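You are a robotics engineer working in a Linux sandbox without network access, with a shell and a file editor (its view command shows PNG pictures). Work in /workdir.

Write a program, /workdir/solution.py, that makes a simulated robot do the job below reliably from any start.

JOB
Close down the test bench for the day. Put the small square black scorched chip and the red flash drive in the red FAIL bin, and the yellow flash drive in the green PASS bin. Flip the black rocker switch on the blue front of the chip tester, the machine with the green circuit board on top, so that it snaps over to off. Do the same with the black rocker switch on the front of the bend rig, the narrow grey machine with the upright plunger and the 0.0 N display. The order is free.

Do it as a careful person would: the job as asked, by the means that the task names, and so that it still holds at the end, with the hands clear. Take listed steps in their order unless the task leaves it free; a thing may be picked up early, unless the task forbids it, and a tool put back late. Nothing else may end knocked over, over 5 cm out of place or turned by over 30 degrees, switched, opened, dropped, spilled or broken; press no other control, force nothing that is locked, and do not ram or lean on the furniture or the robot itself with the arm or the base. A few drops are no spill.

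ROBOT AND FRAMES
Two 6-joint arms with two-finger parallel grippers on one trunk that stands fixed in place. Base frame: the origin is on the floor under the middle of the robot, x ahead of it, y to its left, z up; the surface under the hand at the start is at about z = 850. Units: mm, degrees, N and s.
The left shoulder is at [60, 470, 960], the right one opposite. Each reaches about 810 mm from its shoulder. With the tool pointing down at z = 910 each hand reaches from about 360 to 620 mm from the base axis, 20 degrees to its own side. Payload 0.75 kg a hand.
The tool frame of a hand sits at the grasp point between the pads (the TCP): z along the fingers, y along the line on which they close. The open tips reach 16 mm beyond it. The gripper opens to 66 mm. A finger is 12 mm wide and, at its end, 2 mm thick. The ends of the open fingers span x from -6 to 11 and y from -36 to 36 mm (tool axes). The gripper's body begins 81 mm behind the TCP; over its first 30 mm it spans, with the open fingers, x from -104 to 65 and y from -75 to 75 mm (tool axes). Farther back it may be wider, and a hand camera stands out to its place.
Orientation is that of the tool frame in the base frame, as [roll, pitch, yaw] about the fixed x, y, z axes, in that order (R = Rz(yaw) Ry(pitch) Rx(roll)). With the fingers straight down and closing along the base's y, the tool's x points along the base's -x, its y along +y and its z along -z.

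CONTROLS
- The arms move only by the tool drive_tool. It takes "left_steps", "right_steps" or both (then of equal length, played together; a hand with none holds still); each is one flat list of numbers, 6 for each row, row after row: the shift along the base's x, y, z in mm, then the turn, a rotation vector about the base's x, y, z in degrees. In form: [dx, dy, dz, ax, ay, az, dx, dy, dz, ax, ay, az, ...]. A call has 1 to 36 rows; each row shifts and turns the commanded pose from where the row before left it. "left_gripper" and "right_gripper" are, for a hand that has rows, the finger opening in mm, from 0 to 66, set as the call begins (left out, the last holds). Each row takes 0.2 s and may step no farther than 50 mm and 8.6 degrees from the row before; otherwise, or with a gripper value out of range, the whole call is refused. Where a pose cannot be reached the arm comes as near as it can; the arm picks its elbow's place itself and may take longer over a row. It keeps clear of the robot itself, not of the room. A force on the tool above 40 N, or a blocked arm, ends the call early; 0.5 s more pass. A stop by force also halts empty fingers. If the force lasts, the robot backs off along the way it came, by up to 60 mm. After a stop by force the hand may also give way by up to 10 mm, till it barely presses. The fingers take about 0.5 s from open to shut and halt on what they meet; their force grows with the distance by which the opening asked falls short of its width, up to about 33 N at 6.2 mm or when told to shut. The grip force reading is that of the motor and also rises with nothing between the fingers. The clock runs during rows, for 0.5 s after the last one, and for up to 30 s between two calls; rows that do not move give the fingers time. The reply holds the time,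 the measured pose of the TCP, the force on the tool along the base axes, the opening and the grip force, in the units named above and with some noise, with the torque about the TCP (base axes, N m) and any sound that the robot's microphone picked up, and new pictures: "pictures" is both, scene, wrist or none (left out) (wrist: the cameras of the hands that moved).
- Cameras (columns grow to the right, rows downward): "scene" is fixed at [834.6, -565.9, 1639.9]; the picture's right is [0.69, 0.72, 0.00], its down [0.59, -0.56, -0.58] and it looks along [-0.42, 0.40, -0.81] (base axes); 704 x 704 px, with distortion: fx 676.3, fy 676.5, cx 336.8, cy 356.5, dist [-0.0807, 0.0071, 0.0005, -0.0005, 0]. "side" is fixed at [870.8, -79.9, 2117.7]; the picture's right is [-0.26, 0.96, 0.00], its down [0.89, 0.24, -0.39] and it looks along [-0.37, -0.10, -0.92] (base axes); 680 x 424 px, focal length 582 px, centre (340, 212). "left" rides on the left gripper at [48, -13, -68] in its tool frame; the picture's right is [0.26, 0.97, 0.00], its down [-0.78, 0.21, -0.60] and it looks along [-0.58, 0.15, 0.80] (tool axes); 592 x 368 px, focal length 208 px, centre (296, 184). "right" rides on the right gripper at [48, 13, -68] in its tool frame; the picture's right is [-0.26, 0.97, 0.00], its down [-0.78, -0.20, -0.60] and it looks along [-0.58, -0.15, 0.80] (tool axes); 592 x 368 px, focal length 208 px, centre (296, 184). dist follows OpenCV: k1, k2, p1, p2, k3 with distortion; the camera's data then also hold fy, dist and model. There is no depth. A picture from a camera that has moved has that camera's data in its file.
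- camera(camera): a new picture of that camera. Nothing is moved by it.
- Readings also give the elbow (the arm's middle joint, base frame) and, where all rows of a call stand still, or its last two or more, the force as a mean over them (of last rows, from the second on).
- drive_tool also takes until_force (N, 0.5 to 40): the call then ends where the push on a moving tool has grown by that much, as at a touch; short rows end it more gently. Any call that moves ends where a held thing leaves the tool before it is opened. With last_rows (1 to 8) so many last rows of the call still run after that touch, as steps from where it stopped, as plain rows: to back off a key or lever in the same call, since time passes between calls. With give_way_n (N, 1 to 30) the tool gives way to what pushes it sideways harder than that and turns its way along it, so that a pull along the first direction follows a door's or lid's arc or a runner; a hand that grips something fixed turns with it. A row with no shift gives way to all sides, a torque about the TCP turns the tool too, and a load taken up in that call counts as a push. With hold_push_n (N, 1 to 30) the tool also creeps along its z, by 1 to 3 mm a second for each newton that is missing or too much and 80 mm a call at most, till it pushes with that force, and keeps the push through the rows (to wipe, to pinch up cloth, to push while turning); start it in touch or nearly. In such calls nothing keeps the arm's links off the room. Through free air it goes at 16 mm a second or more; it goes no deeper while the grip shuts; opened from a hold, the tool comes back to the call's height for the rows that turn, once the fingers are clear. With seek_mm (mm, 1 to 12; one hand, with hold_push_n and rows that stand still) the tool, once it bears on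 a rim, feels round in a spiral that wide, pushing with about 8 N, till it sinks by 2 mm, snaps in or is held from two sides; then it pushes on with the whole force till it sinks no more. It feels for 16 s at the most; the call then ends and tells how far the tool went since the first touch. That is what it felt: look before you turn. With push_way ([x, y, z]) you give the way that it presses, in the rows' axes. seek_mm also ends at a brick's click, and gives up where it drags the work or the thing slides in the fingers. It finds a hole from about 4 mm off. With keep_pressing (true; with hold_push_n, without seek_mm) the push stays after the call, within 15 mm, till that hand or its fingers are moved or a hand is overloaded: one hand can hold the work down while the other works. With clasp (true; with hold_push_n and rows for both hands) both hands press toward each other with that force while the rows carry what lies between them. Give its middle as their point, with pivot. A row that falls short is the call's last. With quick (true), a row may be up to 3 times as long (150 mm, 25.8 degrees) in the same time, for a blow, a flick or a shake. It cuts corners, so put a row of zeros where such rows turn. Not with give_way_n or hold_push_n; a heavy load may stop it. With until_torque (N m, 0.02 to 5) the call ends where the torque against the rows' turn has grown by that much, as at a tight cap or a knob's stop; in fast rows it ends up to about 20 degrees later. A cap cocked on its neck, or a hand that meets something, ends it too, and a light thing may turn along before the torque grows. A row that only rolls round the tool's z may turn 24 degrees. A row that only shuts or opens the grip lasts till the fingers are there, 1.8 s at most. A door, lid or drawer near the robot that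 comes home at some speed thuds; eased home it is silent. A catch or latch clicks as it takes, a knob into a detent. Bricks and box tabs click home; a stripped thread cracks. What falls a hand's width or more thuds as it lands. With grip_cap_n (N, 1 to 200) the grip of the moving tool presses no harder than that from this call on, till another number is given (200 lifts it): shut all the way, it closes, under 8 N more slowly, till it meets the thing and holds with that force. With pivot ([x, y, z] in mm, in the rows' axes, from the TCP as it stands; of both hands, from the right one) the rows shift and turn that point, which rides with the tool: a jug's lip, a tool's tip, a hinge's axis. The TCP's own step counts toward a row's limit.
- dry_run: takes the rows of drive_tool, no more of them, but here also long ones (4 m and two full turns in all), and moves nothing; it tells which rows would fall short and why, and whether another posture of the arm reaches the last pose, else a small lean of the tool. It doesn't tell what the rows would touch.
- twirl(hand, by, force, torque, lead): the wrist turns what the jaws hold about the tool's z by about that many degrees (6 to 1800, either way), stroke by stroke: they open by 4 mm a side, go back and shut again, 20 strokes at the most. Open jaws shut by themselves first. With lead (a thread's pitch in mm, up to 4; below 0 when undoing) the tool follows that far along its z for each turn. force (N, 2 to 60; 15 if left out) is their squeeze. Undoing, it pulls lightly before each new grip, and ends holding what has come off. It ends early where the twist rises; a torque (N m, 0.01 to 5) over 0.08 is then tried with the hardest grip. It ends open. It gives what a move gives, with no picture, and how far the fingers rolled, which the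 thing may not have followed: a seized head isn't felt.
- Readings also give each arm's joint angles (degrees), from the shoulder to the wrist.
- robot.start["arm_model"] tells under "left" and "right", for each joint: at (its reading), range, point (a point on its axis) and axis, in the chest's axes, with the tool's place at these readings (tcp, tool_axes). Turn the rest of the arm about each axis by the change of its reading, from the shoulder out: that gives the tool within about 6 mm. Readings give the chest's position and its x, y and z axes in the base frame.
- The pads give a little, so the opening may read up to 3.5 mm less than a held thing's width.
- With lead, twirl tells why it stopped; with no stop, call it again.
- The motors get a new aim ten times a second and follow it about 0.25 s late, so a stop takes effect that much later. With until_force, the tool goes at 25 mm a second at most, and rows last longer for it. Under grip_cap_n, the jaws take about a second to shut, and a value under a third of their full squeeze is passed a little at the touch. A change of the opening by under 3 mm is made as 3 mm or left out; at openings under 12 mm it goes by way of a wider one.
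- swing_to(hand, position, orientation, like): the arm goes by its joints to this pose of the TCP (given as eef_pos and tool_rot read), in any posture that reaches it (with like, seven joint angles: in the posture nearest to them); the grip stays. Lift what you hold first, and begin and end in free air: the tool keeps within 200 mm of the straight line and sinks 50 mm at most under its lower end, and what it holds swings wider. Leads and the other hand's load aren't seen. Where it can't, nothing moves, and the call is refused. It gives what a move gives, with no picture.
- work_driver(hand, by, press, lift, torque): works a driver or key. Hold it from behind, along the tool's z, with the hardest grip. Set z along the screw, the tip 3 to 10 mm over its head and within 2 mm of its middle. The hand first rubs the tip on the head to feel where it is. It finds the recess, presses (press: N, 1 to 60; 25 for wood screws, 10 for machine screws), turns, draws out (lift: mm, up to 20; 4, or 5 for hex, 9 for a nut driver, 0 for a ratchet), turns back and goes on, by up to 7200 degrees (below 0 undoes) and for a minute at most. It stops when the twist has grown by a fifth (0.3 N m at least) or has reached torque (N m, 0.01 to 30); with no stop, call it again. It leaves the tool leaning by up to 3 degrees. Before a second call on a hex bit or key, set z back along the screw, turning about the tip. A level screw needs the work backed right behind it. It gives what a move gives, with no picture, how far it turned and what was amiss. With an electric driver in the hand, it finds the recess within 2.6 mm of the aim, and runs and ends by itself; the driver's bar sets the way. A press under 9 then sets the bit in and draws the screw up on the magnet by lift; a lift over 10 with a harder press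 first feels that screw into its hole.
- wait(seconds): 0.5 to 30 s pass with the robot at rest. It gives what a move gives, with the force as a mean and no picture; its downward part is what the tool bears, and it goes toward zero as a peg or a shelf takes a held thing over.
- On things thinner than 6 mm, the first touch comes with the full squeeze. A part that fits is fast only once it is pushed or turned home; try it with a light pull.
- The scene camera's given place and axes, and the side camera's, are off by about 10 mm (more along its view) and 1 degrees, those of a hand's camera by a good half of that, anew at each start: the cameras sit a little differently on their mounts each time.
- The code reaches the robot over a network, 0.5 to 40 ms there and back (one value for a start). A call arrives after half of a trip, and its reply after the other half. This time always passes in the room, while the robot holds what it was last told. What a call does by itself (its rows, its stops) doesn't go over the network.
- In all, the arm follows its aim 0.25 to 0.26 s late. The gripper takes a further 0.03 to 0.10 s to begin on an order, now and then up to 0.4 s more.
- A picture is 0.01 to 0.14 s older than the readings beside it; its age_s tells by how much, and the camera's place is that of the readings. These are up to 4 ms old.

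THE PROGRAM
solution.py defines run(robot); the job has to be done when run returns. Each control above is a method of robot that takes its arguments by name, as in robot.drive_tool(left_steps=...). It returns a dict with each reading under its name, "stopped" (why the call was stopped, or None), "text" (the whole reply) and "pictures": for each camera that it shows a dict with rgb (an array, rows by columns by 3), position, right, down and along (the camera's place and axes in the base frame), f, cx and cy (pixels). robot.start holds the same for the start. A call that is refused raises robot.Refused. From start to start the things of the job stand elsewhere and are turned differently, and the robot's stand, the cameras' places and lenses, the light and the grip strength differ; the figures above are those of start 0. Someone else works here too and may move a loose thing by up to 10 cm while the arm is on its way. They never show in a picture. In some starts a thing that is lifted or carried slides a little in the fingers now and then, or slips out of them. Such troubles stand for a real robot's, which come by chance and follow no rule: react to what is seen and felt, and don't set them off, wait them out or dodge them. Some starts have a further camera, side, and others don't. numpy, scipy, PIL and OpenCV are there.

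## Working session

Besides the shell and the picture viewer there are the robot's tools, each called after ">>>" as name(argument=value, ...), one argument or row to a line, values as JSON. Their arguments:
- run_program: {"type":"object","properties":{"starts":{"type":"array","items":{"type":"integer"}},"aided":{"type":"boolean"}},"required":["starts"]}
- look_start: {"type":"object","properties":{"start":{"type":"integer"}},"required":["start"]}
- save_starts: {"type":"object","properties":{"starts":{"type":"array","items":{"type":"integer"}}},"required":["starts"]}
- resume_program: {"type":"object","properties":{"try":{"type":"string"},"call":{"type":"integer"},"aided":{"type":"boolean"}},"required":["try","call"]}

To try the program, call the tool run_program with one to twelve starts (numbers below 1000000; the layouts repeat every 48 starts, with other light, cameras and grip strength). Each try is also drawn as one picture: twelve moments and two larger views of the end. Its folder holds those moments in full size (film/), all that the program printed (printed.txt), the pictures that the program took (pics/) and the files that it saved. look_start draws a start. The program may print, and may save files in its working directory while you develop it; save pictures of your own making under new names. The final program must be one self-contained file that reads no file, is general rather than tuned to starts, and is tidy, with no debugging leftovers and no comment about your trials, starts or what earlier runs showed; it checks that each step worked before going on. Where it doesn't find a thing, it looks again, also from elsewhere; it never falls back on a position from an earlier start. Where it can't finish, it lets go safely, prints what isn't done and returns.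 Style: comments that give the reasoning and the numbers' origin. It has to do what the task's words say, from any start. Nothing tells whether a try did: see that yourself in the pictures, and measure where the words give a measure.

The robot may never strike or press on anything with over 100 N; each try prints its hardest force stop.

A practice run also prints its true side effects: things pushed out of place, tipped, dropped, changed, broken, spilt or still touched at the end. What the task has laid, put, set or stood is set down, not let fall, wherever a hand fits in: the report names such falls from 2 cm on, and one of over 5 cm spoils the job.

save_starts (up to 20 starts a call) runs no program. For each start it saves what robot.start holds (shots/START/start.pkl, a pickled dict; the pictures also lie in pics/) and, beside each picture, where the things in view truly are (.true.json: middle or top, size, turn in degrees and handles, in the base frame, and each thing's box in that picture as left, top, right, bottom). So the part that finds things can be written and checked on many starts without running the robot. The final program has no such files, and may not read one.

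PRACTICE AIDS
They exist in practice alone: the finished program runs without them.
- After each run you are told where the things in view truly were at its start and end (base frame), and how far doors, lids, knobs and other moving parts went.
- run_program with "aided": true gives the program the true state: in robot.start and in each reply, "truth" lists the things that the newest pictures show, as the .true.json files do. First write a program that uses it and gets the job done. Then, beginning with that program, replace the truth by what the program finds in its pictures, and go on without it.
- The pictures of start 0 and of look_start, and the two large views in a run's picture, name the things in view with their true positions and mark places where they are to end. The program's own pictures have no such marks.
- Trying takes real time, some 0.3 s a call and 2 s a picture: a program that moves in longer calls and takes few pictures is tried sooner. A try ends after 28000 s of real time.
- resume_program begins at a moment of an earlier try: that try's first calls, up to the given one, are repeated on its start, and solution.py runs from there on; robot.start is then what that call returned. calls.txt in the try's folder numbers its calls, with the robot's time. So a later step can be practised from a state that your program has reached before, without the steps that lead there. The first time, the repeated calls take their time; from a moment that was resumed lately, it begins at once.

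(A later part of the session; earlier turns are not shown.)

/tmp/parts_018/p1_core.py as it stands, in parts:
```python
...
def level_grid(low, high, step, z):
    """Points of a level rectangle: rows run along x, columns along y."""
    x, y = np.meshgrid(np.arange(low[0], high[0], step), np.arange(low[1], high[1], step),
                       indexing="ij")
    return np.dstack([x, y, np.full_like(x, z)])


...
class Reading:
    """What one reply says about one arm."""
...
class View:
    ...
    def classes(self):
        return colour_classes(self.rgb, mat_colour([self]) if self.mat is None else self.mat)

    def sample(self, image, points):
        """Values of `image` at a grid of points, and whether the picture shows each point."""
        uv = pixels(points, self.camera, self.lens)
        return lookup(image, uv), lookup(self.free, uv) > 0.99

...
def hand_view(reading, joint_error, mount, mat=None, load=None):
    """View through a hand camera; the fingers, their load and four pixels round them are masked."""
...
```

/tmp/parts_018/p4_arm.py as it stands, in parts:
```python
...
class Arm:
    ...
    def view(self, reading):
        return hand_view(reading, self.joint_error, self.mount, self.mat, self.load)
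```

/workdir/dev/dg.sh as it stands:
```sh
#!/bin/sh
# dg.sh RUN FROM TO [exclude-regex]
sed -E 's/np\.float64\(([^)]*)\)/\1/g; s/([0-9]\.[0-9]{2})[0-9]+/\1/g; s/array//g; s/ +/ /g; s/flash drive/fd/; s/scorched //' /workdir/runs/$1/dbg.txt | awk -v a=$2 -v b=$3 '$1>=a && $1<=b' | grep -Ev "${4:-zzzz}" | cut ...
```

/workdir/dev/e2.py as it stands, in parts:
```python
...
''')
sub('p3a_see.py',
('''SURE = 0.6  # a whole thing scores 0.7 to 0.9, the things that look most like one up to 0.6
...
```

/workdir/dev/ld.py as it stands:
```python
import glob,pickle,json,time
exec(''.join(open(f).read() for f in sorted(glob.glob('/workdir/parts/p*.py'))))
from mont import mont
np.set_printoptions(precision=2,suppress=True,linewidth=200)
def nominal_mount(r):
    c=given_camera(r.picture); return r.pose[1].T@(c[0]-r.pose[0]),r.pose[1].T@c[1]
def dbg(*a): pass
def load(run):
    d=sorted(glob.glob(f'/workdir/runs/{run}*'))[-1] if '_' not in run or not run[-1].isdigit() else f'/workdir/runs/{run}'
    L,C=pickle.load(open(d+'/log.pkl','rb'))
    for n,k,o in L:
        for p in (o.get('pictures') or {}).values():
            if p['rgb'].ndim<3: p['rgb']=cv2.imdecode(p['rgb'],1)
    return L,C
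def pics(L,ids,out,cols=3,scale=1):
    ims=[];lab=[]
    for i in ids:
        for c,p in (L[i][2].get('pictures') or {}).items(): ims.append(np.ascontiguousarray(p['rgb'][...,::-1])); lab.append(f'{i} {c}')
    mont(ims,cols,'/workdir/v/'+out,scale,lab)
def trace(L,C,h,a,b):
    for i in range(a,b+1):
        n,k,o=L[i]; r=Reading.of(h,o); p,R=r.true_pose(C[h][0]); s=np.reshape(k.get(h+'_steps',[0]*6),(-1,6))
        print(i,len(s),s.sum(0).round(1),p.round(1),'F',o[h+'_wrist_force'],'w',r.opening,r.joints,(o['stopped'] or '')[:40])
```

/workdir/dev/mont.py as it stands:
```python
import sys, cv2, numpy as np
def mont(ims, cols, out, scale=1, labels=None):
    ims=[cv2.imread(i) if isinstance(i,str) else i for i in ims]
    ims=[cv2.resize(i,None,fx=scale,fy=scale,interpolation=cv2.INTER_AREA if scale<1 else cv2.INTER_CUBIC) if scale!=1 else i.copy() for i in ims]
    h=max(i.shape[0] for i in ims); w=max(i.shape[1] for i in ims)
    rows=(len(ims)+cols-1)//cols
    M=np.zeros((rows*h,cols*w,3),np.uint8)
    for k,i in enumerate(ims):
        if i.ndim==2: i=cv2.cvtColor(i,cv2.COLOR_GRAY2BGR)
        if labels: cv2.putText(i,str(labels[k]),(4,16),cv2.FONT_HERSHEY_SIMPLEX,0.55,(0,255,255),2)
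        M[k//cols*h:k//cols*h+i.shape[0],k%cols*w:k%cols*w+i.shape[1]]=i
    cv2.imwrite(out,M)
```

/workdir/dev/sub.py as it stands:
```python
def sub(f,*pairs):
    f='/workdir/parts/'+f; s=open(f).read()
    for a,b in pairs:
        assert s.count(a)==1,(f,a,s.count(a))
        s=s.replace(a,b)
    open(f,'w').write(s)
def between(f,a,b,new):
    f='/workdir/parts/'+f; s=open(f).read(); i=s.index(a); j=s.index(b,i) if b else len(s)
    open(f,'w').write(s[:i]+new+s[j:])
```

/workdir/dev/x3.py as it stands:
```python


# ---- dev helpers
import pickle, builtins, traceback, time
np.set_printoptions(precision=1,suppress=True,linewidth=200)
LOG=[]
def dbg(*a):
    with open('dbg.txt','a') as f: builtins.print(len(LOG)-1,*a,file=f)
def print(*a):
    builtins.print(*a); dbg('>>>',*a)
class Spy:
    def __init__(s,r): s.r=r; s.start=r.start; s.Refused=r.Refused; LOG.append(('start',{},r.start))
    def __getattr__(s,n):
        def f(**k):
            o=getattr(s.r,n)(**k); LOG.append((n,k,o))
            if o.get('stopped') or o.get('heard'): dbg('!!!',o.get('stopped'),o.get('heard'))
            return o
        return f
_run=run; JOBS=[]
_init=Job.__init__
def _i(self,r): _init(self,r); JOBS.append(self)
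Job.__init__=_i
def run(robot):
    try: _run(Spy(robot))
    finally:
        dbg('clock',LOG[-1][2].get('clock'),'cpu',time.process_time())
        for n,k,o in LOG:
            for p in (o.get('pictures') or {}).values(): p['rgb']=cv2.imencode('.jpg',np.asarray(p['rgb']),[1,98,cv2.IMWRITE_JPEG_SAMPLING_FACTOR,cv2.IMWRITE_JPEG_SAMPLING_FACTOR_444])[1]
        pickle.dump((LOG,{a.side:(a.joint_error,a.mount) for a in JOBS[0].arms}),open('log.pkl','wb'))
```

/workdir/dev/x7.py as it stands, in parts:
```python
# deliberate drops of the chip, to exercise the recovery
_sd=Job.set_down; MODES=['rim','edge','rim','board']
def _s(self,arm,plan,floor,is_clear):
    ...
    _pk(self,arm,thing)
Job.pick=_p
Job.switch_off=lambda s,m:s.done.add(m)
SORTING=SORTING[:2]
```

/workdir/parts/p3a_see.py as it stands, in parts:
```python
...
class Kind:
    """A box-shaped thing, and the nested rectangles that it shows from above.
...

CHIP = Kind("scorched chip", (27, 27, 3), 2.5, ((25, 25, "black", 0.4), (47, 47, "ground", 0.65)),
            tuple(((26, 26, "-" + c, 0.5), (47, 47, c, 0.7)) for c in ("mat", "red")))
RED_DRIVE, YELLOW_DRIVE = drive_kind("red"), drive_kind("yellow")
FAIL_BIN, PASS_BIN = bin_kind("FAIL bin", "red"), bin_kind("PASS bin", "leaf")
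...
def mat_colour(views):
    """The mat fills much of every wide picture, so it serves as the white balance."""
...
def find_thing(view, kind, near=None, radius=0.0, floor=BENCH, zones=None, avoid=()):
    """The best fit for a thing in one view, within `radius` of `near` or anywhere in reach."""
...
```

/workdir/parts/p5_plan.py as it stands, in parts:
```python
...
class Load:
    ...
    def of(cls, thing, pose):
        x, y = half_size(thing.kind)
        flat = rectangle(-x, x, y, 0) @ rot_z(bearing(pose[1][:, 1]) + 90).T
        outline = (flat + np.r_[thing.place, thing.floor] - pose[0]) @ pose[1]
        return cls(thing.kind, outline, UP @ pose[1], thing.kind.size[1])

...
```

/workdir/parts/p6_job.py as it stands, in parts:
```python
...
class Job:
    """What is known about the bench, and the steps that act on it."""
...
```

>>> run_program(
  starts=[23,25,26],
  aided=true,
)

```text
start 23: the program ran to its end; ended at 838 s after 511 calls; force stops 0; side effects: chip d tipped; chip d was dropped, not set down; scorched chip was let fall 8 cm into its place; picture: runs/020_start23/film.png
truly, at the start (base frame, mm): chip tester power switch middle [809.0, -310.0, 888.0], turned to 7.0 degrees (shut -7.0, open 7.0); bend rig power switch middle [790.0, -542.0, 883.0], turned to 7.0 degrees (shut -7.0, open 7.0); flash drive middle [362.0, -386.0, 855.0], turned 56.0 degrees; fail bin middle [484.0, -596.0, 875.0], turned -170.0 degrees; flash drive middle [507.0, -346.0, 855.0], turned -123.0 degrees; pass bin middle [422.0, -141.0, 875.0], turned 44.0 degrees; scorched chip middle [657.0, -373.0, 852.0], turned 48.0 degrees; test board middle [628.0, -493.0, 852.0], turned -92.0 degrees; flash module middle [596.0, -636.0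, 851.0], turned -90.0 degrees; flash module middle [651.0, -636.0, 851.0], turned -101.0 degrees; memory card middle [593.0, -736.0, 852.0], turned -85.0 degrees; test board middle [732.0, -507.0, 852.0], turned -99.0 degrees; test bench drives drawer middle [446.0, -258.0, 667.0], slid to 0.0 (shut 0.0, open 380.0)
truly, at the end (base frame, mm): chip tester power switch middle [809.0, -310.0, 888.0], turned to 7.0 degrees (shut -7.0, open 7.0); bend rig power switch middle [790.0, -542.0, 883.0], turned to 7.0 degrees (shut -7.0, open 7.0); flash drive middle [362.0, -386.0, 855.0], turned 56.0 degrees; fail bin middle [484.0, -596.0, 875.0], turned -170.0 degrees; flash drive middle [417.0, -143.0, 858.0], turned -138.0 degrees; pass bin middle [422.0, -141.0, 875.0], turned 44.0 degrees; scorched chip middle [644.0, -413.0, 852.0], turned -45.0 degrees; test board middle [628.0, -493.0, 852.0], turned -92.0 degrees; flash module middle [596.0, -636.0, 851.0], turned -90.0 degrees; flash module middle [651.0, -636.0, 851.0], turned -101.0 degrees; memory card middle [593.0, -736.0, 852.0], turned -85.0 degrees; test board middle [732.0, -507.0, 852.0], turned -99.0 degrees
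truly, parts that move: chip tester power switch turns from -7 (shut) to 7 (open) degrees: 7 at the start, 7 to 7 on the way, 7 at the end; bend rig power switch turns from -7 (shut) to 7 (open) degrees: 7 at the start, 7 to 7 on the way, 7 at the end; test bench drives drawer slides from 0 (shut) to 380 (open) mm: 0 at the start, 0 to 0 on the way, 0 at the end; bend rig zero button slides from 0 (shut) to 2 (open) mm: -0 at the start, -0 to -0 on the way, -0 at the end; bend rig ram slides from 0 (shut) to 20 (open) mm: -0 at the start, -0 to -0 on the way, -0 at the end; chip tester start button slides from 0 (shut) to 2 (open) mm: -0 at the start, -0 to -0 on the way, -0 at the end; chip tester test dial turns from -30 (shut) to 30 (open) degrees: -30 at the start, -30 to -30 on the way, -30 at the end; test bench modules drawer slides from 0 (shut) to 380 (open) mm: 0 at the start, 0 to 0 on the way, 0 at the end
Setback: forced slide.
Setback: forced slide.
DROP 107 rim
Setback: the scorched chip left the fingers.
DROP 130 edge
Setback: the scorched chip left the fingers.
Setback: the scorched chip is not where it was thought to be.
Setback: the scorched chip is not where it was thought to be.
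Setback: the scorched chip is not where it was thought to be.
Setback: the scorched chip is not to be seen.
Setback: the scorched chip is not where it was thought to be.
Setback: the scorched chip is not where it was thought to be.
Setback: the scorched chip is not where it was thought to be.
Setback: the scorched chip is not where it was thought to be.
Setback: the scorched chip is not where it was thought to be.
Setback: the scorched chip is not where it was thought to be.
Setback: the scorched chip is not where it was thought to be.
Setback: the scorched chip is not where it was thought to be.
Setback: the scorched chip is not where it was thought to be.
Setback: the scorched chip is not to be seen.
Setback: the scorched chip is not where it was thought to be.
Setback: the scorched chip is not where it was thought to be.
Setback: the scorched chip is not where it was thought to be.
Not done: the scorched chip is not seen in the FAIL bin.

start 25: the program ran to its end; ended at 974 s after 568 calls; force stops 1, the hardest at 40 N; side effects: chip d tipped; chip d was dropped, not set down; scorched chip was let fall 7 cm into its place; picture: runs/020_start25/film.png
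truly, at the start (base frame, mm): chip tester power switch middle [706.0, 427.0, 888.0], turned to 7.0 degrees (shut -7.0, open 7.0); bend rig power switch middle [722.0, 195.0, 883.0], turned to 7.0 degrees (shut -7.0, open 7.0); flash drive middle [337.0, 236.0, 855.0], turned 149.0 degrees; fail bin middle [350.0, 90.0, 875.0], turned -152.0 degrees; flash drive middle [301.0, 375.0, 855.0], turned -162.0 degrees; pass bin middle [343.0, 611.0, 875.0], turned -144.0 degrees; scorched chip middle [554.0, 350.0, 852.0], turned -137.0 degrees; flash module middle [535.0, 72.0, 851.0], turned -81.0 degrees; memory card middle [547.0, -27.0, 852.0], turned -76.0 degrees; test board middle [545.0, 218.0, 852.0], turned -83.0 degrees; plastic tweezers middle [675.0, 378.0, 854.0], turned -78.0 degrees; chip tester start button middle [705.0, 471.0, 899.0], slid to -0.0 (shut 0.0, open 2.0); chip tester test dial middle [693.0, 537.0, 894.0], turned to -30.0 degrees (shut -30.0, open 30.0); flash module middle [590.0, 81.0, 851.0], turned -92.0 degrees; cleanroom wiper middle [579.0, -140.0, 853.0], its own corners [[519.0, -94.0, 851.0], [517.0, -100.0, 851.0], [522.0, -101.0, 852.0], [529.0, -97.0, 854.0]], 30% lying open; test bench drives drawer middle [339.0, 425.0, 667.0], slid to 0.0 (shut 0.0, open 380.0)
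truly, at the end (base frame, mm): chip tester power switch middle [706.0, 427.0, 888.0], turned to 7.0 degrees (shut -7.0, open 7.0); bend rig power switch middle [722.0, 195.0, 883.0], turned to 7.0 degrees (shut -7.0, open 7.0); flash drive middle [337.0, 236.0, 855.0], turned 149.0 degrees; fail bin middle [350.0, 90.0, 875.0], turned -152.0 degrees; flash drive middle [335.0, 607.0, 858.0], turned -169.0 degrees; pass bin middle [343.0, 611.0, 875.0], turned -144.0 degrees; scorched chip middle [567.0, 245.0, 855.0], turned -23.0 degrees; solid-state drive middle [610.0, -509.0, 855.0], turned 4.0 degrees; solid-state drive middle [603.0, -404.0, 855.0], turned 3.0 degrees; antistatic foam pad middle [606.0, -629.0, 863.0]; solid-state drive middle [596.0, -299.0, 855.0], turned 6.0 degrees; drive copier mode dial middle [688.0, -485.0, 891.0], turned to -60.0 degrees (shut -60.0, open 60.0); test board middle [549.0, 220.0, 852.0], turned -86.0 degrees; drive copier start button middle [700.0, -549.0, 896.0], slid to -0.0 (shut 0.0, open 2.0); chip tester test dial middle [693.0, 537.0, 894.0], turned to -30.0 degrees (shut -30.0, open 30.0); chip tester start button middle [705.0, 471.0, 899.0], slid to -0.0 (shut 0.0, open 2.0)
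truly, parts that move: chip tester power switch turns from -7 (shut) to 7 (open) degrees: 7 at the start, 7 to 7 on the way, 7 at the end; bend rig power switch turns from -7 (shut) to 7 (open) degrees: 7 at the start, 7 to 7 on the way, 7 at the end; chip tester start button slides from 0 (shut) to 2 (open) mm: -0 at the start, -0 to -0 on the way, -0 at the end; chip tester test dial turns from -30 (shut) to 30 (open) degrees: -30 at the start, -30 to -30 on the way, -30 at the end; test bench drives drawer slides from 0 (shut) to 380 (open) mm: 0 at the start, 0 to 0 on the way, 0 at the end; drive copier mode dial turns from -60 (shut) to 60 (open) degrees: -60 at the start, -60 to -60 on the way, -60 at the end; bend rig zero button slides from 0 (shut) to 2 (open) mm: -0 at the start, -0 to -0 on the way, -0 at the end; bend rig ram slides from 0 (shut) to 20 (open) mm: -0 at the start, -0 to -0 on the way, -0 at the end
Setback: forced slide.
Setback: forced slide.
DROP 109 rim
Setback: the scorched chip left the fingers.
DROP 130 edge
Setback: the scorched chip left the fingers.
DROP 151 rim
Setback: the scorched chip left the fingers.
DROP 174 board
Setback: the scorched chip left the fingers.
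Setback: the scorched chip is not where it was thought to be.
Setback: the scorched chip is not where it was thought to be.
Setback: the scorched chip is not where it was thought to be.
Setback: the scorched chip is not to be seen.
Setback: the scorched chip is not where it was thought to be.
Setback: the scorched chip is not where it was thought to be.
Setback: the scorched chip is not where it was thought to be.
Setback: the scorched chip is not where it was thought to be.
Setback: the scorched chip is not where it was thought to be.
Setback: the scorched chip is not where it was thought to be.
Setback: the scorched chip is not where it was thought to be.
Setback: the scorched chip is not where it was thought to be.
Setback: the scorched chip is not where it was thought to be.
Setback: the scorched chip is not where it was thought to be.
Setback: the scorched chip is not where it was thought to be.
Not done: the scorched chip is not seen in the FAIL bin.

start 26: the program ran to its end; ended at 875 s after 525 calls; force stops 0; side effects: chip d was dropped, not set down; scorched chip was let fall 8 cm into its place; picture: runs/020_start26/film.png
truly, at the start (base frame, mm): chip tester power switch middle [708.0, 452.0, 888.0], turned to 7.0 degrees (shut -7.0, open 7.0); bend rig power switch middle [732.0, 220.0, 883.0], turned to 7.0 degrees (shut -7.0, open 7.0); flash drive middle [357.0, 291.0, 855.0], turned 147.0 degrees; fail bin middle [456.0, 147.0, 875.0], turned -8.0 degrees; flash drive middle [454.0, 312.0, 855.0], turned 82.0 degrees; pass bin middle [437.0, 505.0, 875.0], turned -112.0 degrees; scorched chip middle [593.0, 379.0, 852.0], turned 148.0 degrees; solid-state drive middle [666.0, -485.0, 855.0], turned 6.0 degrees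; solid-state drive middle [655.0, -381.0, 855.0], turned 5.0 degrees; antistatic foam pad middle [643.0, -608.0, 863.0]; test board middle [577.0, 240.0, 852.0], turned -81.0 degrees; drive copier mode dial middle [720.0, -461.0, 891.0], turned to -60.0 degrees (shut -60.0, open 60.0); chip tester start button middle [706.0, 495.0, 899.0], slid to -0.0 (shut 0.0, open 2.0); solid-state drive middle [645.0, -276.0, 855.0], turned 8.0 degrees; chip tester test dial middle [691.0, 561.0, 894.0], turned to -30.0 degrees (shut -30.0, open 30.0); drive copier start button middle [734.0, -525.0, 896.0], slid to -0.0 (shut 0.0, open 2.0)
truly, at the end (base frame, mm): chip tester power switch middle [708.0, 452.0, 888.0], turned to 7.0 degrees (shut -7.0, open 7.0); bend rig power switch middle [732.0, 220.0, 883.0], turned to 7.0 degrees (shut -7.0, open 7.0); flash drive middle [357.0, 291.0, 855.0], turned 147.0 degrees; fail bin middle [456.0, 147.0, 875.0], turned -8.0 degrees; flash drive middle [434.0, 499.0, 858.0], turned -114.0 degrees; pass bin middle [437.0, 505.0, 875.0], turned -112.0 degrees; scorched chip middle [527.0, 278.0, 853.0], turned 95.0 degrees; test board middle [564.0, 247.0, 852.0], turned -86.0 degrees; solid-state drive middle [666.0, -485.0, 855.0], turned 6.0 degrees; solid-state drive middle [655.0, -381.0, 855.0], turned 5.0 degrees; antistatic foam pad middle [643.0, -608.0, 863.0]; chip tester test dial middle [691.0, 561.0, 894.0], turned to -30.0 degrees (shut -30.0, open 30.0); chip tester start button middle [706.0, 495.0, 899.0], slid to -0.0 (shut 0.0, open 2.0); drive copier mode dial middle [720.0, -461.0, 891.0], turned to -60.0 degrees (shut -60.0, open 60.0); solid-state drive middle [645.0, -276.0, 855.0], turned 8.0 degrees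; plastic tweezers middle [701.0, 403.0, 854.0], turned -76.0 degrees
truly, parts that move: chip tester power switch turns from -7 (shut) to 7 (open) degrees: 7 at the start, 7 to 7 on the way, 7 at the end; bend rig power switch turns from -7 (shut) to 7 (open) degrees: 7 at the start, 7 to 7 on the way, 7 at the end; drive copier mode dial turns from -60 (shut) to 60 (open) degrees: -60 at the start, -60 to -60 on the way, -60 at the end; chip tester start button slides from 0 (shut) to 2 (open) mm: -0 at the start, -0 to -0 on the way, -0 at the end; chip tester test dial turns from -30 (shut) to 30 (open) degrees: -30 at the start, -30 to -30 on the way, -30 at the end; drive copier start button slides from 0 (shut) to 2 (open) mm: -0 at the start, -0 to -0 on the way, -0 at the end; drive copier stop button slides from 0 (shut) to 2 (open) mm: -0 at the start, -0 to -0 on the way, -0 at the end; bend rig zero button slides from 0 (shut) to 2 (open) mm: -0 at the start, -0 to -0 on the way, -0 at the end
Setback: forced slide.
Setback: forced slide.
DROP 106 rim
Setback: the scorched chip left the fingers.
DROP 131 edge
Setback: the scorched chip left the fingers.
DROP 157 rim
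Setback: the scorched chip left the fingers.
Setback: the scorched chip is not where it was thought to be.
Setback: the scorched chip is not where it was thought to be.
Setback: the scorched chip is not where it was thought to be.
Setback: the scorched chip is not where it was thought to be.
Setback: the scorched chip is not where it was thought to be.
Setback: the scorched chip is not where it was thought to be.
Setback: the scorched chip is not to be seen.
Setback: the scorched chip is not where it was thought to be.
Setback: the scorched chip is not where it was thought to be.
Setback: the scorched chip is not where it was thought to be.
Setback: the scorched chip is not where it was thought to be.
Setback: the scorched chip is not where it was thought to be.
Setback: the scorched chip is not where it was thought to be.
Setback: the scorched chip is not where it was thought to be.
Setback: the scorched chip is not where it was thought to be.
Setback: the scorched chip is not where it was thought to be.
Not done: the scorched chip is not seen in the FAIL bin.
```

```bash
cd /workdir/dev; cat > t_x.py <<'E'
from ld import *
ims=[];lab=[]
for s,xy in ((23,(644,-413)),(25,(567,245)),(26,(527,278))):
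    run=f'020_start{s}'; L,C=load(run); h='right' if s==23 else 'left'
    ds=[int(l.split()[0]) for l in open(f'/workdir/runs/{run}/dbg.txt') if 'left the fingers' in l]
    def pic(i,n): return [j for j in range(i,i+16) if h in (L[j][2].get('pictures') or {})][n]
    for j in ([pic(ds[1],1)] if s!=23 else [pic(ds[0],1)])+[pic(ds[-1],1),pic(ds[-1],2)]:
        v=hand_view(Reading.of(h,L[j][2]),*C[h]); g=level_grid(np.array(xy)-80,np.array(xy)+80,0.5,853)
        ims.append(np.ascontiguousarray(v.sample(v.rgb,g)[0][::-1,::-1,::-1].astype(np.uint8))); lab.append(f'{s}:{j}')
mont(ims,3,'/workdir/v/a.png',1,lab)
E
python3 t_x.py; for s in 23 25 26; do sh dg.sh 020_start$s 0 100 | grep -E "slid|see chip" | uniq | tail -8 | cut -c1-60; done; sh dg.sh 020_start26 131 158 'see (yel|FAIL|PASS|red)'
```

```text
40 see chip [ 660.2 -363.2] 49 0.85 None
68 see chip [ 660. -364.] 47 0.84 None
72 see chip [ 661.8 -368.2] 47 0.82 None
72 slide [-35. 0.] 18.07 [ 663.5 -367.2 870.7] [10.6 48. 52.
82 slid [-32.3 -4.4 0.2] [24.1, 3.5, 9.9]
83 >>> Setback: forced slide.
86 see chip [ 627. -374.] 47 0.75 None
88 see chip [ 628.2 -371.2] 47 0.87 None
44 see chip [555.8 351.8] 43 0.8 None
69 see chip [558. 353.] 43 0.63 None
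71 see chip [554.2 347.8] 45 0.86 None
73 see chip [558. 349.] 45 0.85 None
73 slide [-35. 0.] 2.73e-17 [560.4 348.4 869. ] [-13.7 37.5 
81 slid [-28.1 3.9 0.5] [25.3, -3.4, 7.6]
82 >>> Setback: forced slide.
87 see chip [650.2 331.2] 49 0.87 None
42 see chip [593.8 385.2] 59 0.85 None
71 see chip [592.5 383. ] 59 0.85 None
73 see chip [595.2 385.8] 59 0.86 None
73 slide [-35. 0.] 1.24 [597.5 384.7 869. ] [-9. 44.1 58.5 0
82 slid [-32.6 1.3 0.3] [23.8, -2.8, 7.5]
83 >>> Setback: forced slide.
86 see chip [557.5 384.5] 60 0.86 None
88 see chip [559.2 387.2] 59 0.84 None
132 >>> Setback: the chip left the fingers.
132 choice left 2.43 (27.62, 1000.0)
134 see chip [538. 294.2] 39 0.73 None
136 see chip [539.3 295.5] 43 0.77 None
136 grasp 68.10 [540.9 293.7 866.6] 51.0 [-19.2 34.1 77.3 -2.6 64.2 28.8]
140 close 1 [-1.2 -0.2] 11 0.75 [ 1.5 0.1 -0.2]
142 close 0.45 [-1.9 -0.5] 9 0.76 [ 1.7 -1.1 5.7]
144 close 0.18 [-2.1 -0.9] 11 0.67 [-1.3 -1.4 -1.6]
148 landed -1.85
149 close 0 [-0.6 -1.3] 6 0.61 [ 2.3 -0.6 -1.9]
150 width 25.6
156 >>> DROP 157 rim
158 >>> Setback: the chip left the fingers.
158 choice left 50.06 (51.53, 1000.0)
```

View /workdir/v/a.png

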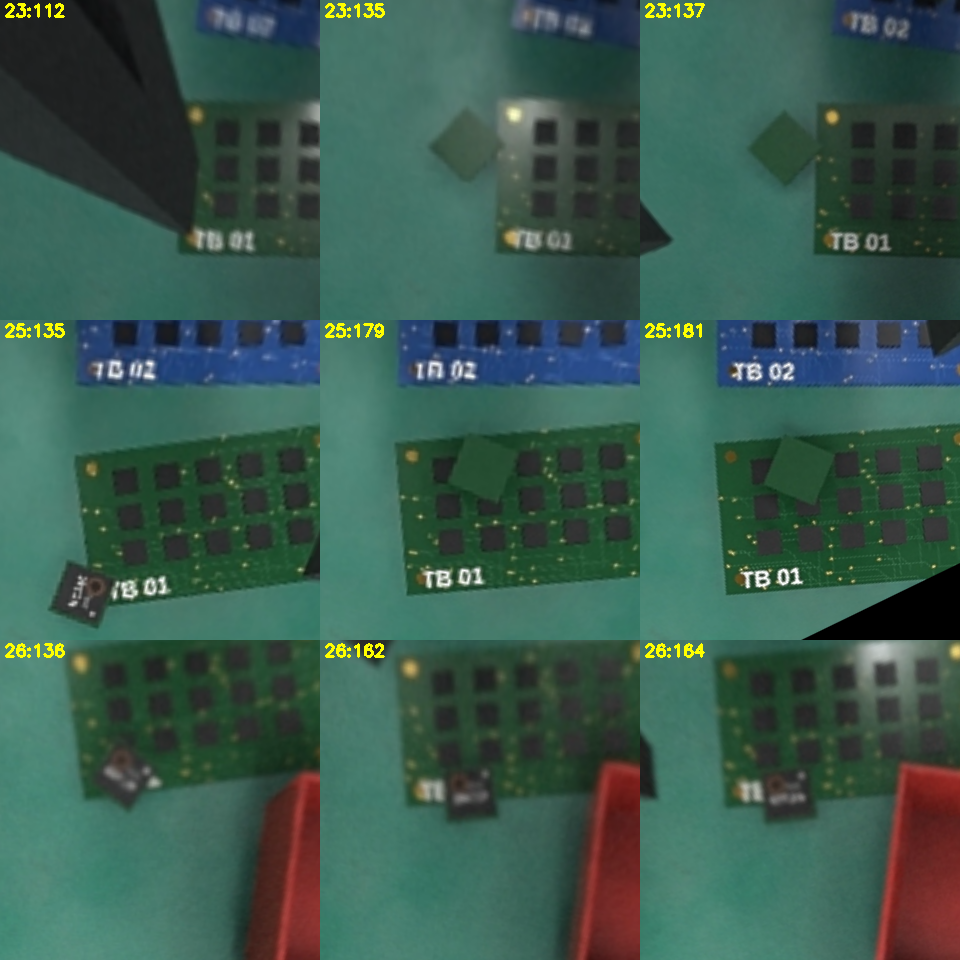

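```bash
cd /workdir/dev && cat > jb.py <<'E'
from ld import *
class Rb: pass
def job(run,upto=60):
    L,C=load(run); r=Rb(); r.start=L[0][2]; J=Job(r)
    for a in J.arms:
        a.joint_error,a.mount=C[a.side]
        vs=[a.view(Reading.of(a.side,o)) for n,k,o in L[1:upto] if a.side in (o.get('pictures') or {})][:8]
        if vs: a.mat=mat_colour(vs)
    return L,J
E
cat > t_x.py <<'E'
from jb import *
Z={'std':CHIP.zones,'oldmat':CHIP.overturned[0],'leaf':((25,25,'leaf',0.3),(45,45,'-leaf',0.4)),'mat5':((25,25,'-mat',0.3),(45,45,'mat',0.5)),'thin':((24,24,'black',0.4),(36,36,'-black',0.4)),'thin2':((23,23,'-ground',0.5),(36,36,'ground',0.2))}
ims=[]
for s,xy,ids in ((23,(646,-406),(135,137)),(25,(569,245),(179,181)),(26,(529,284),(162,164))):
    L,J=job(f'020_start{s}'); a=J.arms[s==23]; xy=np.array(xy,float)
    for i in ids:
        v=a.view(Reading.of(a.side,L[i][2])); o=[]
        for n,z in Z.items():
            f=find_thing(v,CHIP,xy,8,zones=z); g=find_thing(v,CHIP,xy,200,zones=z,avoid=[xy])
            o.append(f'{n} {f.score:.2f}@{f.yaw:.0f}/{g.score:.2f}')
        print(s,i,' '.join(o))
        g=level_grid(xy-60,xy+60,0.8,853)
        ims.append((np.dstack([v.sample(v.classes[c],g)[0] for c in ('mat','leaf','black')])[::-1,::-1]*255).astype(np.uint8).copy())
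mont(ims,6,'/workdir/v/a.png',1,['']*6)
E
python3 t_x.py
```

```text
23 135 std 0.16@41/0.39 oldmat 0.41@45/0.52 leaf 0.74@52/0.53 mat5 0.68@47/0.70 thin 0.37@-3/0.50 thin2 0.33@-9/0.75
23 137 std 0.00@0/0.40 oldmat 0.52@46/0.61 leaf 0.76@47/0.62 mat5 0.74@47/0.77 thin 0.00@0/0.54 thin2 0.00@0/0.82
25 179 std 0.00@0/0.32 oldmat 0.00@0/0.53 leaf 0.26@19/0.61 mat5 0.00@0/0.71 thin 0.00@0/0.52 thin2 0.00@0/0.63
25 181 std 0.00@0/0.26 oldmat 0.00@0/0.61 leaf 0.30@-9/0.56 mat5 0.00@0/0.78 thin 0.00@0/0.60 thin2 0.00@0/0.83
26 162 std 0.51@6/0.33 oldmat 0.00@0/0.58 leaf 0.32@81/0.64 mat5 0.26@47/0.74 thin 0.72@8/0.38 thin2 0.77@6/0.77
26 164 std 0.56@6/0.25 oldmat 0.00@0/0.18 leaf 0.33@6/0.53 mat5 0.28@47/0.48 thin 0.76@6/0.47 thin2 0.80@6/0.64
```

View /workdir/v/a.png

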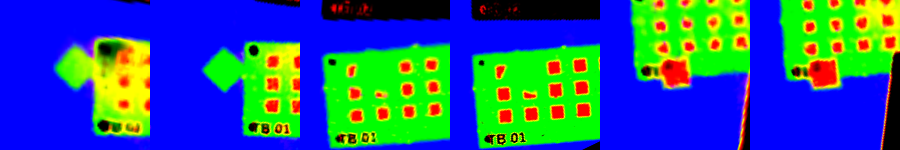

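```bash
cd /workdir/dev && python3 - <<'E'
s=open('t_x.py').read()
i=s.index("Z={"); j=s.index("\n",i)
s=s[:i]+"Z={'a':((25,25,'leaf',0.3),(38,38,'-leaf',0.5)),'b':((27,27,'leaf',0.4),(40,40,'-leaf',0.55)),'c':((27,27,'leaf',0.5),(47,47,'-leaf',0.55)),'d':((27,27,'leaf',0.55),(38,38,'-leaf',0.5)),'thin':((24,24,'black',0.4),(36,36,'-black',0.4)),'t2':((25,25,'black',0.4),(35,35,'-black',0.5))}"+s[j:]
open('t_x.py','w').write(s)
E
python3 t_x.py
```

```text
23 135 a 0.61@50/0.42 b 0.63@49/0.34 c 0.65@50/0.33 d 0.64@48/0.35 thin 0.37@-3/0.50 t2 0.30@24/0.43
23 137 a 0.69@46/0.55 b 0.68@46/0.46 c 0.65@45/0.43 d 0.69@45/0.37 thin 0.00@0/0.54 t2 0.00@0/0.46
25 179 a 0.00@0/0.56 b 0.00@0/0.48 c 0.00@0/0.42 d 0.00@0/0.37 thin 0.00@0/0.52 t2 0.00@0/0.49
25 181 a 0.00@0/0.49 b 0.00@0/0.43 c 0.00@0/0.38 d 0.00@0/0.41 thin 0.00@0/0.60 t2 0.00@0/0.56
26 162 a 0.24@43/0.57 b 0.00@0/0.50 c 0.00@0/0.52 d 0.00@0/0.42 thin 0.72@8/0.38 t2 0.67@7/0.34
26 164 a 0.25@41/0.50 b 0.08@89/0.38 c 0.00@0/0.33 d 0.00@0/0.43 thin 0.76@6/0.47 t2 0.72@7/0.41
```

```bash
cd /workdir/dev && cat > /tmp/e.py <<'E'
from sub import *
sub('p3a_see.py',
("""CHIP = Kind("scorched chip", (27, 27, 3), 2.5, ((25, 25, "black", 0.4), (47, 47, "ground", 0.65)),
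            tuple(((26, 26, "-" + c, 0.5), (47, 47, c, 0.7)) for c in ("mat", "red")))
""","""# A fallen chip may show its plain green underside, or lie among the small chips of a test board.
CHIP = Kind("scorched chip", (27, 27, 3), 2.5, ((25, 25, "black", 0.4), (47, 47, "ground", 0.65)),
            (((26, 26, "leaf", 0.45), (42, 42, "-leaf", 0.4)),
             ((24, 24, "black", 0.4), (36, 36, "-black", 0.4))))
"""))
E
PYTHONPATH=. python3 /tmp/e.py; sed -i "s/^Z=.*/Z=dict(enumerate(CHIP.overturned))/" t_x.py; python3 t_x.py; python3 - <<'E'
s=open('/workdir/dev/x7.py').read()
s=s.replace("Job.pick=_p\n","").replace("SORTING=SORTING[:2]","SORTING=SORTING[1:2]\nJob.check_bins=lambda s:None").replace("['rim','edge','rim','board']","['board','edge','rim']")
open('/workdir/dev/x7.py','w').write(s)
E
cd ..; cat parts/p*.py dev/x3.py dev/x7.py > solution.py
```

```text
23 135 0 0.72@49/0.49 1 0.37@-3/0.50
23 137 0 0.75@46/0.51 1 0.00@0/0.54
25 179 0 0.22@25/0.51 1 0.00@0/0.52
25 181 0 0.26@-8/0.52 1 0.00@0/0.60
26 162 0 0.25@73/0.56 1 0.72@8/0.38
26 164 0 0.27@12/0.52 1 0.76@6/0.47
```

>>> run_program(
  starts=[23,27,29],
  aided=true,
)

```text
start 23: the program ran to its end; ended at 248 s after 164 calls; force stops 0; side effects: chip d was dropped, not set down; scorched chip was let fall 7 cm into its place; picture: runs/021_start23/film.png
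truly, at the start (base frame, mm): chip tester power switch middle [809.0, -310.0, 888.0], turned to 7.0 degrees (shut -7.0, open 7.0); bend rig power switch middle [790.0, -542.0, 883.0], turned to 7.0 degrees (shut -7.0, open 7.0); flash drive middle [362.0, -386.0, 855.0], turned 56.0 degrees; fail bin middle [484.0, -596.0, 875.0], turned -170.0 degrees; flash drive middle [507.0, -346.0, 855.0], turned -123.0 degrees; pass bin middle [422.0, -141.0, 875.0], turned 44.0 degrees; scorched chip middle [657.0, -373.0, 852.0], turned 48.0 degrees; test board middle [628.0, -493.0, 852.0], turned -92.0 degrees; flash module middle [596.0, -636.0, 851.0], turned -90.0 degrees; flash module middle [651.0, -636.0, 851.0], turned -101.0 degrees; memory card middle [593.0, -736.0, 852.0], turned -85.0 degrees; test board middle [732.0, -507.0, 852.0], turned -99.0 degrees; test bench drives drawer middle [446.0, -258.0, 667.0], slid to 0.0 (shut 0.0, open 380.0)
truly, at the end (base frame, mm): chip tester power switch middle [809.0, -310.0, 888.0], turned to 7.0 degrees (shut -7.0, open 7.0); bend rig power switch middle [790.0, -542.0, 883.0], turned to 7.0 degrees (shut -7.0, open 7.0); flash drive middle [362.0, -386.0, 855.0], turned 56.0 degrees; fail bin middle [484.0, -596.0, 875.0], turned -170.0 degrees; flash drive middle [507.0, -346.0, 855.0], turned -123.0 degrees; pass bin middle [422.0, -141.0, 875.0], turned 44.0 degrees; scorched chip middle [643.0, -465.0, 855.0], turned 1.0 degrees; test board middle [628.0, -493.0, 852.0], turned -92.0 degrees; flash module middle [596.0, -636.0, 851.0], turned -90.0 degrees; flash module middle [651.0, -636.0, 851.0], turned -101.0 degrees; memory card middle [593.0, -736.0, 852.0], turned -85.0 degrees; test board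 middle [732.0, -507.0, 852.0], turned -99.0 degrees
truly, parts that move: chip tester power switch turns from -7 (shut) to 7 (open) degrees: 7 at the start, 7 to 7 on the way, 7 at the end; bend rig power switch turns from -7 (shut) to 7 (open) degrees: 7 at the start, 7 to 7 on the way, 7 at the end; test bench drives drawer slides from 0 (shut) to 380 (open) mm: 0 at the start, 0 to 0 on the way, 0 at the end; bend rig zero button slides from 0 (shut) to 2 (open) mm: -0 at the start, -0 to -0 on the way, -0 at the end; bend rig ram slides from 0 (shut) to 20 (open) mm: -0 at the start, -0 to -0 on the way, -0 at the end; chip tester start button slides from 0 (shut) to 2 (open) mm: -0 at the start, -0 to -0 on the way, -0 at the end; chip tester test dial turns from -30 (shut) to 30 (open) degrees: -30 at the start, -30 to -30 on the way, -30 at the end; desiccator door turns from 0 (shut) to 105 (open) degrees: 0 at the start, 0 to 0 on the way, 0 at the end
DROP 42 board
Setback: the scorched chip left the fingers.
Setback: the scorched chip is not where it was thought to be.
Setback: the scorched chip is not where it was thought to be.
Setback: the scorched chip is not where it was thought to be.
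Setback: the scorched chip is not where it was thought to be.
Setback: the scorched chip is not where it was thought to be.
Setback: the scorched chip is not where it was thought to be.
Setback: the scorched chip is not where it was thought to be.
Setback: the scorched chip is not where it was thought to be.
Setback: the scorched chip is not to be seen.
Not done: the scorched chip is not seen in the FAIL bin.

start 27: the program ran to its end; ended at 252 s after 167 calls; force stops 0; side effects: chip d tipped; chip d was dropped, not set down; scorched chip was let fall 8 cm into its place; picture: runs/021_start27/film.png
truly, at the start (base frame, mm): chip tester power switch middle [715.0, -260.0, 888.0], turned to 7.0 degrees (shut -7.0, open 7.0); bend rig power switch middle [703.0, -493.0, 883.0], turned to 7.0 degrees (shut -7.0, open 7.0); flash drive middle [472.0, -250.0, 855.0], turned -172.0 degrees; fail bin middle [341.0, -511.0, 875.0], turned 60.0 degrees; flash drive middle [555.0, -284.0, 855.0], turned -119.0 degrees; pass bin middle [480.0, -84.0, 875.0], turned 176.0 degrees; scorched chip middle [497.0, -326.0, 852.0], turned 92.0 degrees; test board middle [518.0, -437.0, 852.0], turned -90.0 degrees; flash module middle [491.0, -581.0, 851.0], turned -88.0 degrees; flash module middle [546.0, -579.0, 851.0], turned -99.0 degrees; memory card middle [491.0, -681.0, 852.0], turned -83.0 degrees; test board middle [623.0, -448.0, 852.0], turned -97.0 degrees; memory module middle [614.0, -607.0, 852.0], turned -91.0 degrees; plastic tweezers middle [666.0, -295.0, 854.0], turned -85.0 degrees; bend rig zero button middle [707.0, -452.0, 894.0], slid to -0.0 (shut 0.0, open 2.0)
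truly, at the end (base frame, mm): chip tester power switch middle [715.0, -260.0, 888.0], turned to 7.0 degrees (shut -7.0, open 7.0); bend rig power switch middle [703.0, -493.0, 883.0], turned to 7.0 degrees (shut -7.0, open 7.0); flash drive middle [472.0, -250.0, 855.0], turned -172.0 degrees; fail bin middle [341.0, -511.0, 875.0], turned 60.0 degrees; flash drive middle [555.0, -284.0, 855.0], turned -119.0 degrees; pass bin middle [480.0, -84.0, 875.0], turned 176.0 degrees; scorched chip middle [530.0, -395.0, 855.0], turned -79.0 degrees; flash module middle [491.0, -581.0, 851.0], turned -88.0 degrees; test board middle [520.0, -429.0, 852.0], turned -90.0 degrees; flash module middle [546.0, -579.0, 851.0], turned -99.0 degrees; memory card middle [491.0, -681.0, 852.0], turned -83.0 degrees; test board middle [623.0, -448.0, 852.0], turned -97.0 degrees; memory module middle [614.0, -607.0, 852.0], turned -91.0 degrees; bend rig zero button middle [707.0, -452.0, 894.0], slid to -0.0 (shut 0.0, open 2.0); plastic tweezers middle [666.0, -295.0, 854.0], turned -85.0 degrees; cleanroom wiper middle [520.0, -809.0, 853.0], its own corners [[466.0, -755.0, 851.0], [464.0, -761.0, 851.0], [469.0, -763.0, 852.0], [476.0, -759.0, 854.0]], 30% lying open
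truly, parts that move: chip tester power switch turns from -7 (shut) to 7 (open) degrees: 7 at the start, 7 to 7 on the way, 7 at the end; bend rig power switch turns from -7 (shut) to 7 (open) degrees: 7 at the start, 7 to 7 on the way, 7 at the end; bend rig zero button slides from 0 (shut) to 2 (open) mm: -0 at the start, -0 to -0 on the way, -0 at the end; bend rig ram slides from 0 (shut) to 20 (open) mm: -0 at the start, -0 to -0 on the way, -0 at the end; chip tester start button slides from 0 (shut) to 2 (open) mm: -0 at the start, -0 to -0 on the way, -0 at the end; chip tester test dial turns from -30 (shut) to 30 (open) degrees: -30 at the start, -30 to -30 on the way, -30 at the end; desiccator door turns from 0 (shut) to 105 (open) degrees: 0 at the start, 0 to 0 on the way, 0 at the end; chip tester socket lid turns from 0 (shut) to 105 (open) degrees: -0 at the start, -0 to -0 on the way, -0 at the end
Setback: the scorched chip has moved.
DROP 53 board
Setback: the scorched chip left the fingers.
DROP 79 edge
Setback: the scorched chip left the fingers.
Setback: the scorched chip is not where it was thought to be.
Setback: the scorched chip is not where it was thought to be.
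Setback: the scorched chip is not where it was thought to be.
Setback: the scorched chip is not where it was thought to be.
Setback: the scorched chip is not where it was thought to be.
Setback: the scorched chip is not where it was thought to be.
Setback: the scorched chip is not to be seen.
Not done: the scorched chip is not seen in the FAIL bin.

start 29: the program ran to its end; ended at 184 s after 117 calls; force stops 0; side effects: chip d tipped; picture: runs/021_start29/film.png
truly, at the start (base frame, mm): chip tester power switch middle [702.0, 451.0, 888.0], turned to 7.0 degrees (shut -7.0, open 7.0); bend rig power switch middle [724.0, 218.0, 883.0], turned to 7.0 degrees (shut -7.0, open 7.0); flash drive middle [247.0, 470.0, 855.0], turned 145.0 degrees; fail bin middle [392.0, 242.0, 875.0], turned -1.0 degrees; flash drive middle [426.0, 429.0, 855.0], turned 36.0 degrees; pass bin middle [459.0, 576.0, 875.0], turned 136.0 degrees; scorched chip middle [521.0, 369.0, 852.0], turned -109.0 degrees; solid-state drive middle [604.0, -490.0, 855.0], turned 5.0 degrees; solid-state drive middle [594.0, -386.0, 855.0], turned 4.0 degrees; antistatic foam pad middle [628.0, -609.0, 863.0]; solid-state drive middle [585.0, -281.0, 855.0], turned 7.0 degrees; drive copier mode dial middle [706.0, -463.0, 891.0], turned to -60.0 degrees (shut -60.0, open 60.0); drive copier start button middle [720.0, -526.0, 896.0], slid to -0.0 (shut 0.0, open 2.0); drive copier stop button middle [724.0, -567.0, 896.0], slid to -0.0 (shut 0.0, open 2.0); test board middle [522.0, 235.0, 852.0], turned -82.0 degrees; plastic tweezers middle [647.0, 398.0, 854.0], turned -77.0 degrees
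truly, at the end (base frame, mm): chip tester power switch middle [702.0, 451.0, 888.0], turned to 7.0 degrees (shut -7.0, open 7.0); bend rig power switch middle [724.0, 218.0, 883.0], turned to 7.0 degrees (shut -7.0, open 7.0); flash drive middle [247.0, 470.0, 855.0], turned 145.0 degrees; fail bin middle [392.0, 242.0, 875.0], turned -1.0 degrees; flash drive middle [426.0, 429.0, 855.0], turned 36.0 degrees; pass bin middle [459.0, 576.0, 875.0], turned 136.0 degrees; scorched chip middle [401.0, 216.0, 855.0], turned -94.0 degrees; solid-state drive middle [604.0, -490.0, 855.0], turned 5.0 degrees; solid-state drive middle [594.0, -386.0, 855.0], turned 4.0 degrees; test board middle [527.0, 250.0, 852.0], turned -64.0 degrees; solid-state drive middle [585.0, -281.0, 855.0], turned 7.0 degrees; antistatic foam pad middle [628.0, -609.0, 863.0]; plastic tweezers middle [647.0, 398.0, 854.0], turned -77.0 degrees; drive copier mode dial middle [706.0, -463.0, 891.0], turned to -60.0 degrees (shut -60.0, open 60.0); chip tester test dial middle [686.0, 560.0, 894.0], turned to -30.0 degrees (shut -30.0, open 30.0); chip tester start button middle [701.0, 494.0, 899.0], slid to -0.0 (shut 0.0, open 2.0)
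truly, parts that move: chip tester power switch turns from -7 (shut) to 7 (open) degrees: 7 at the start, 7 to 7 on the way, 7 at the end; bend rig power switch turns from -7 (shut) to 7 (open) degrees: 7 at the start, 7 to 7 on the way, 7 at the end; drive copier mode dial turns from -60 (shut) to 60 (open) degrees: -60 at the start, -60 to -60 on the way, -60 at the end; drive copier start button slides from 0 (shut) to 2 (open) mm: -0 at the start, -0 to -0 on the way, -0 at the end; drive copier stop button slides from 0 (shut) to 2 (open) mm: -0 at the start, -0 to -0 on the way, -0 at the end; chip tester test dial turns from -30 (shut) to 30 (open) degrees: -30 at the start, -30 to -30 on the way, -30 at the end; chip tester start button slides from 0 (shut) to 2 (open) mm: -0 at the start, -0 to -0 on the way, -0 at the end; bend rig zero button slides from 0 (shut) to 2 (open) mm: -0 at the start, -0 to -0 on the way, -0 at the end
DROP 42 board
Setback: the scorched chip left the fingers.
DROP 63 edge
Setback: the scorched chip left the fingers.
DROP 86 rim
Setback: the scorched chip left the fingers.
The bench is closed down.
```

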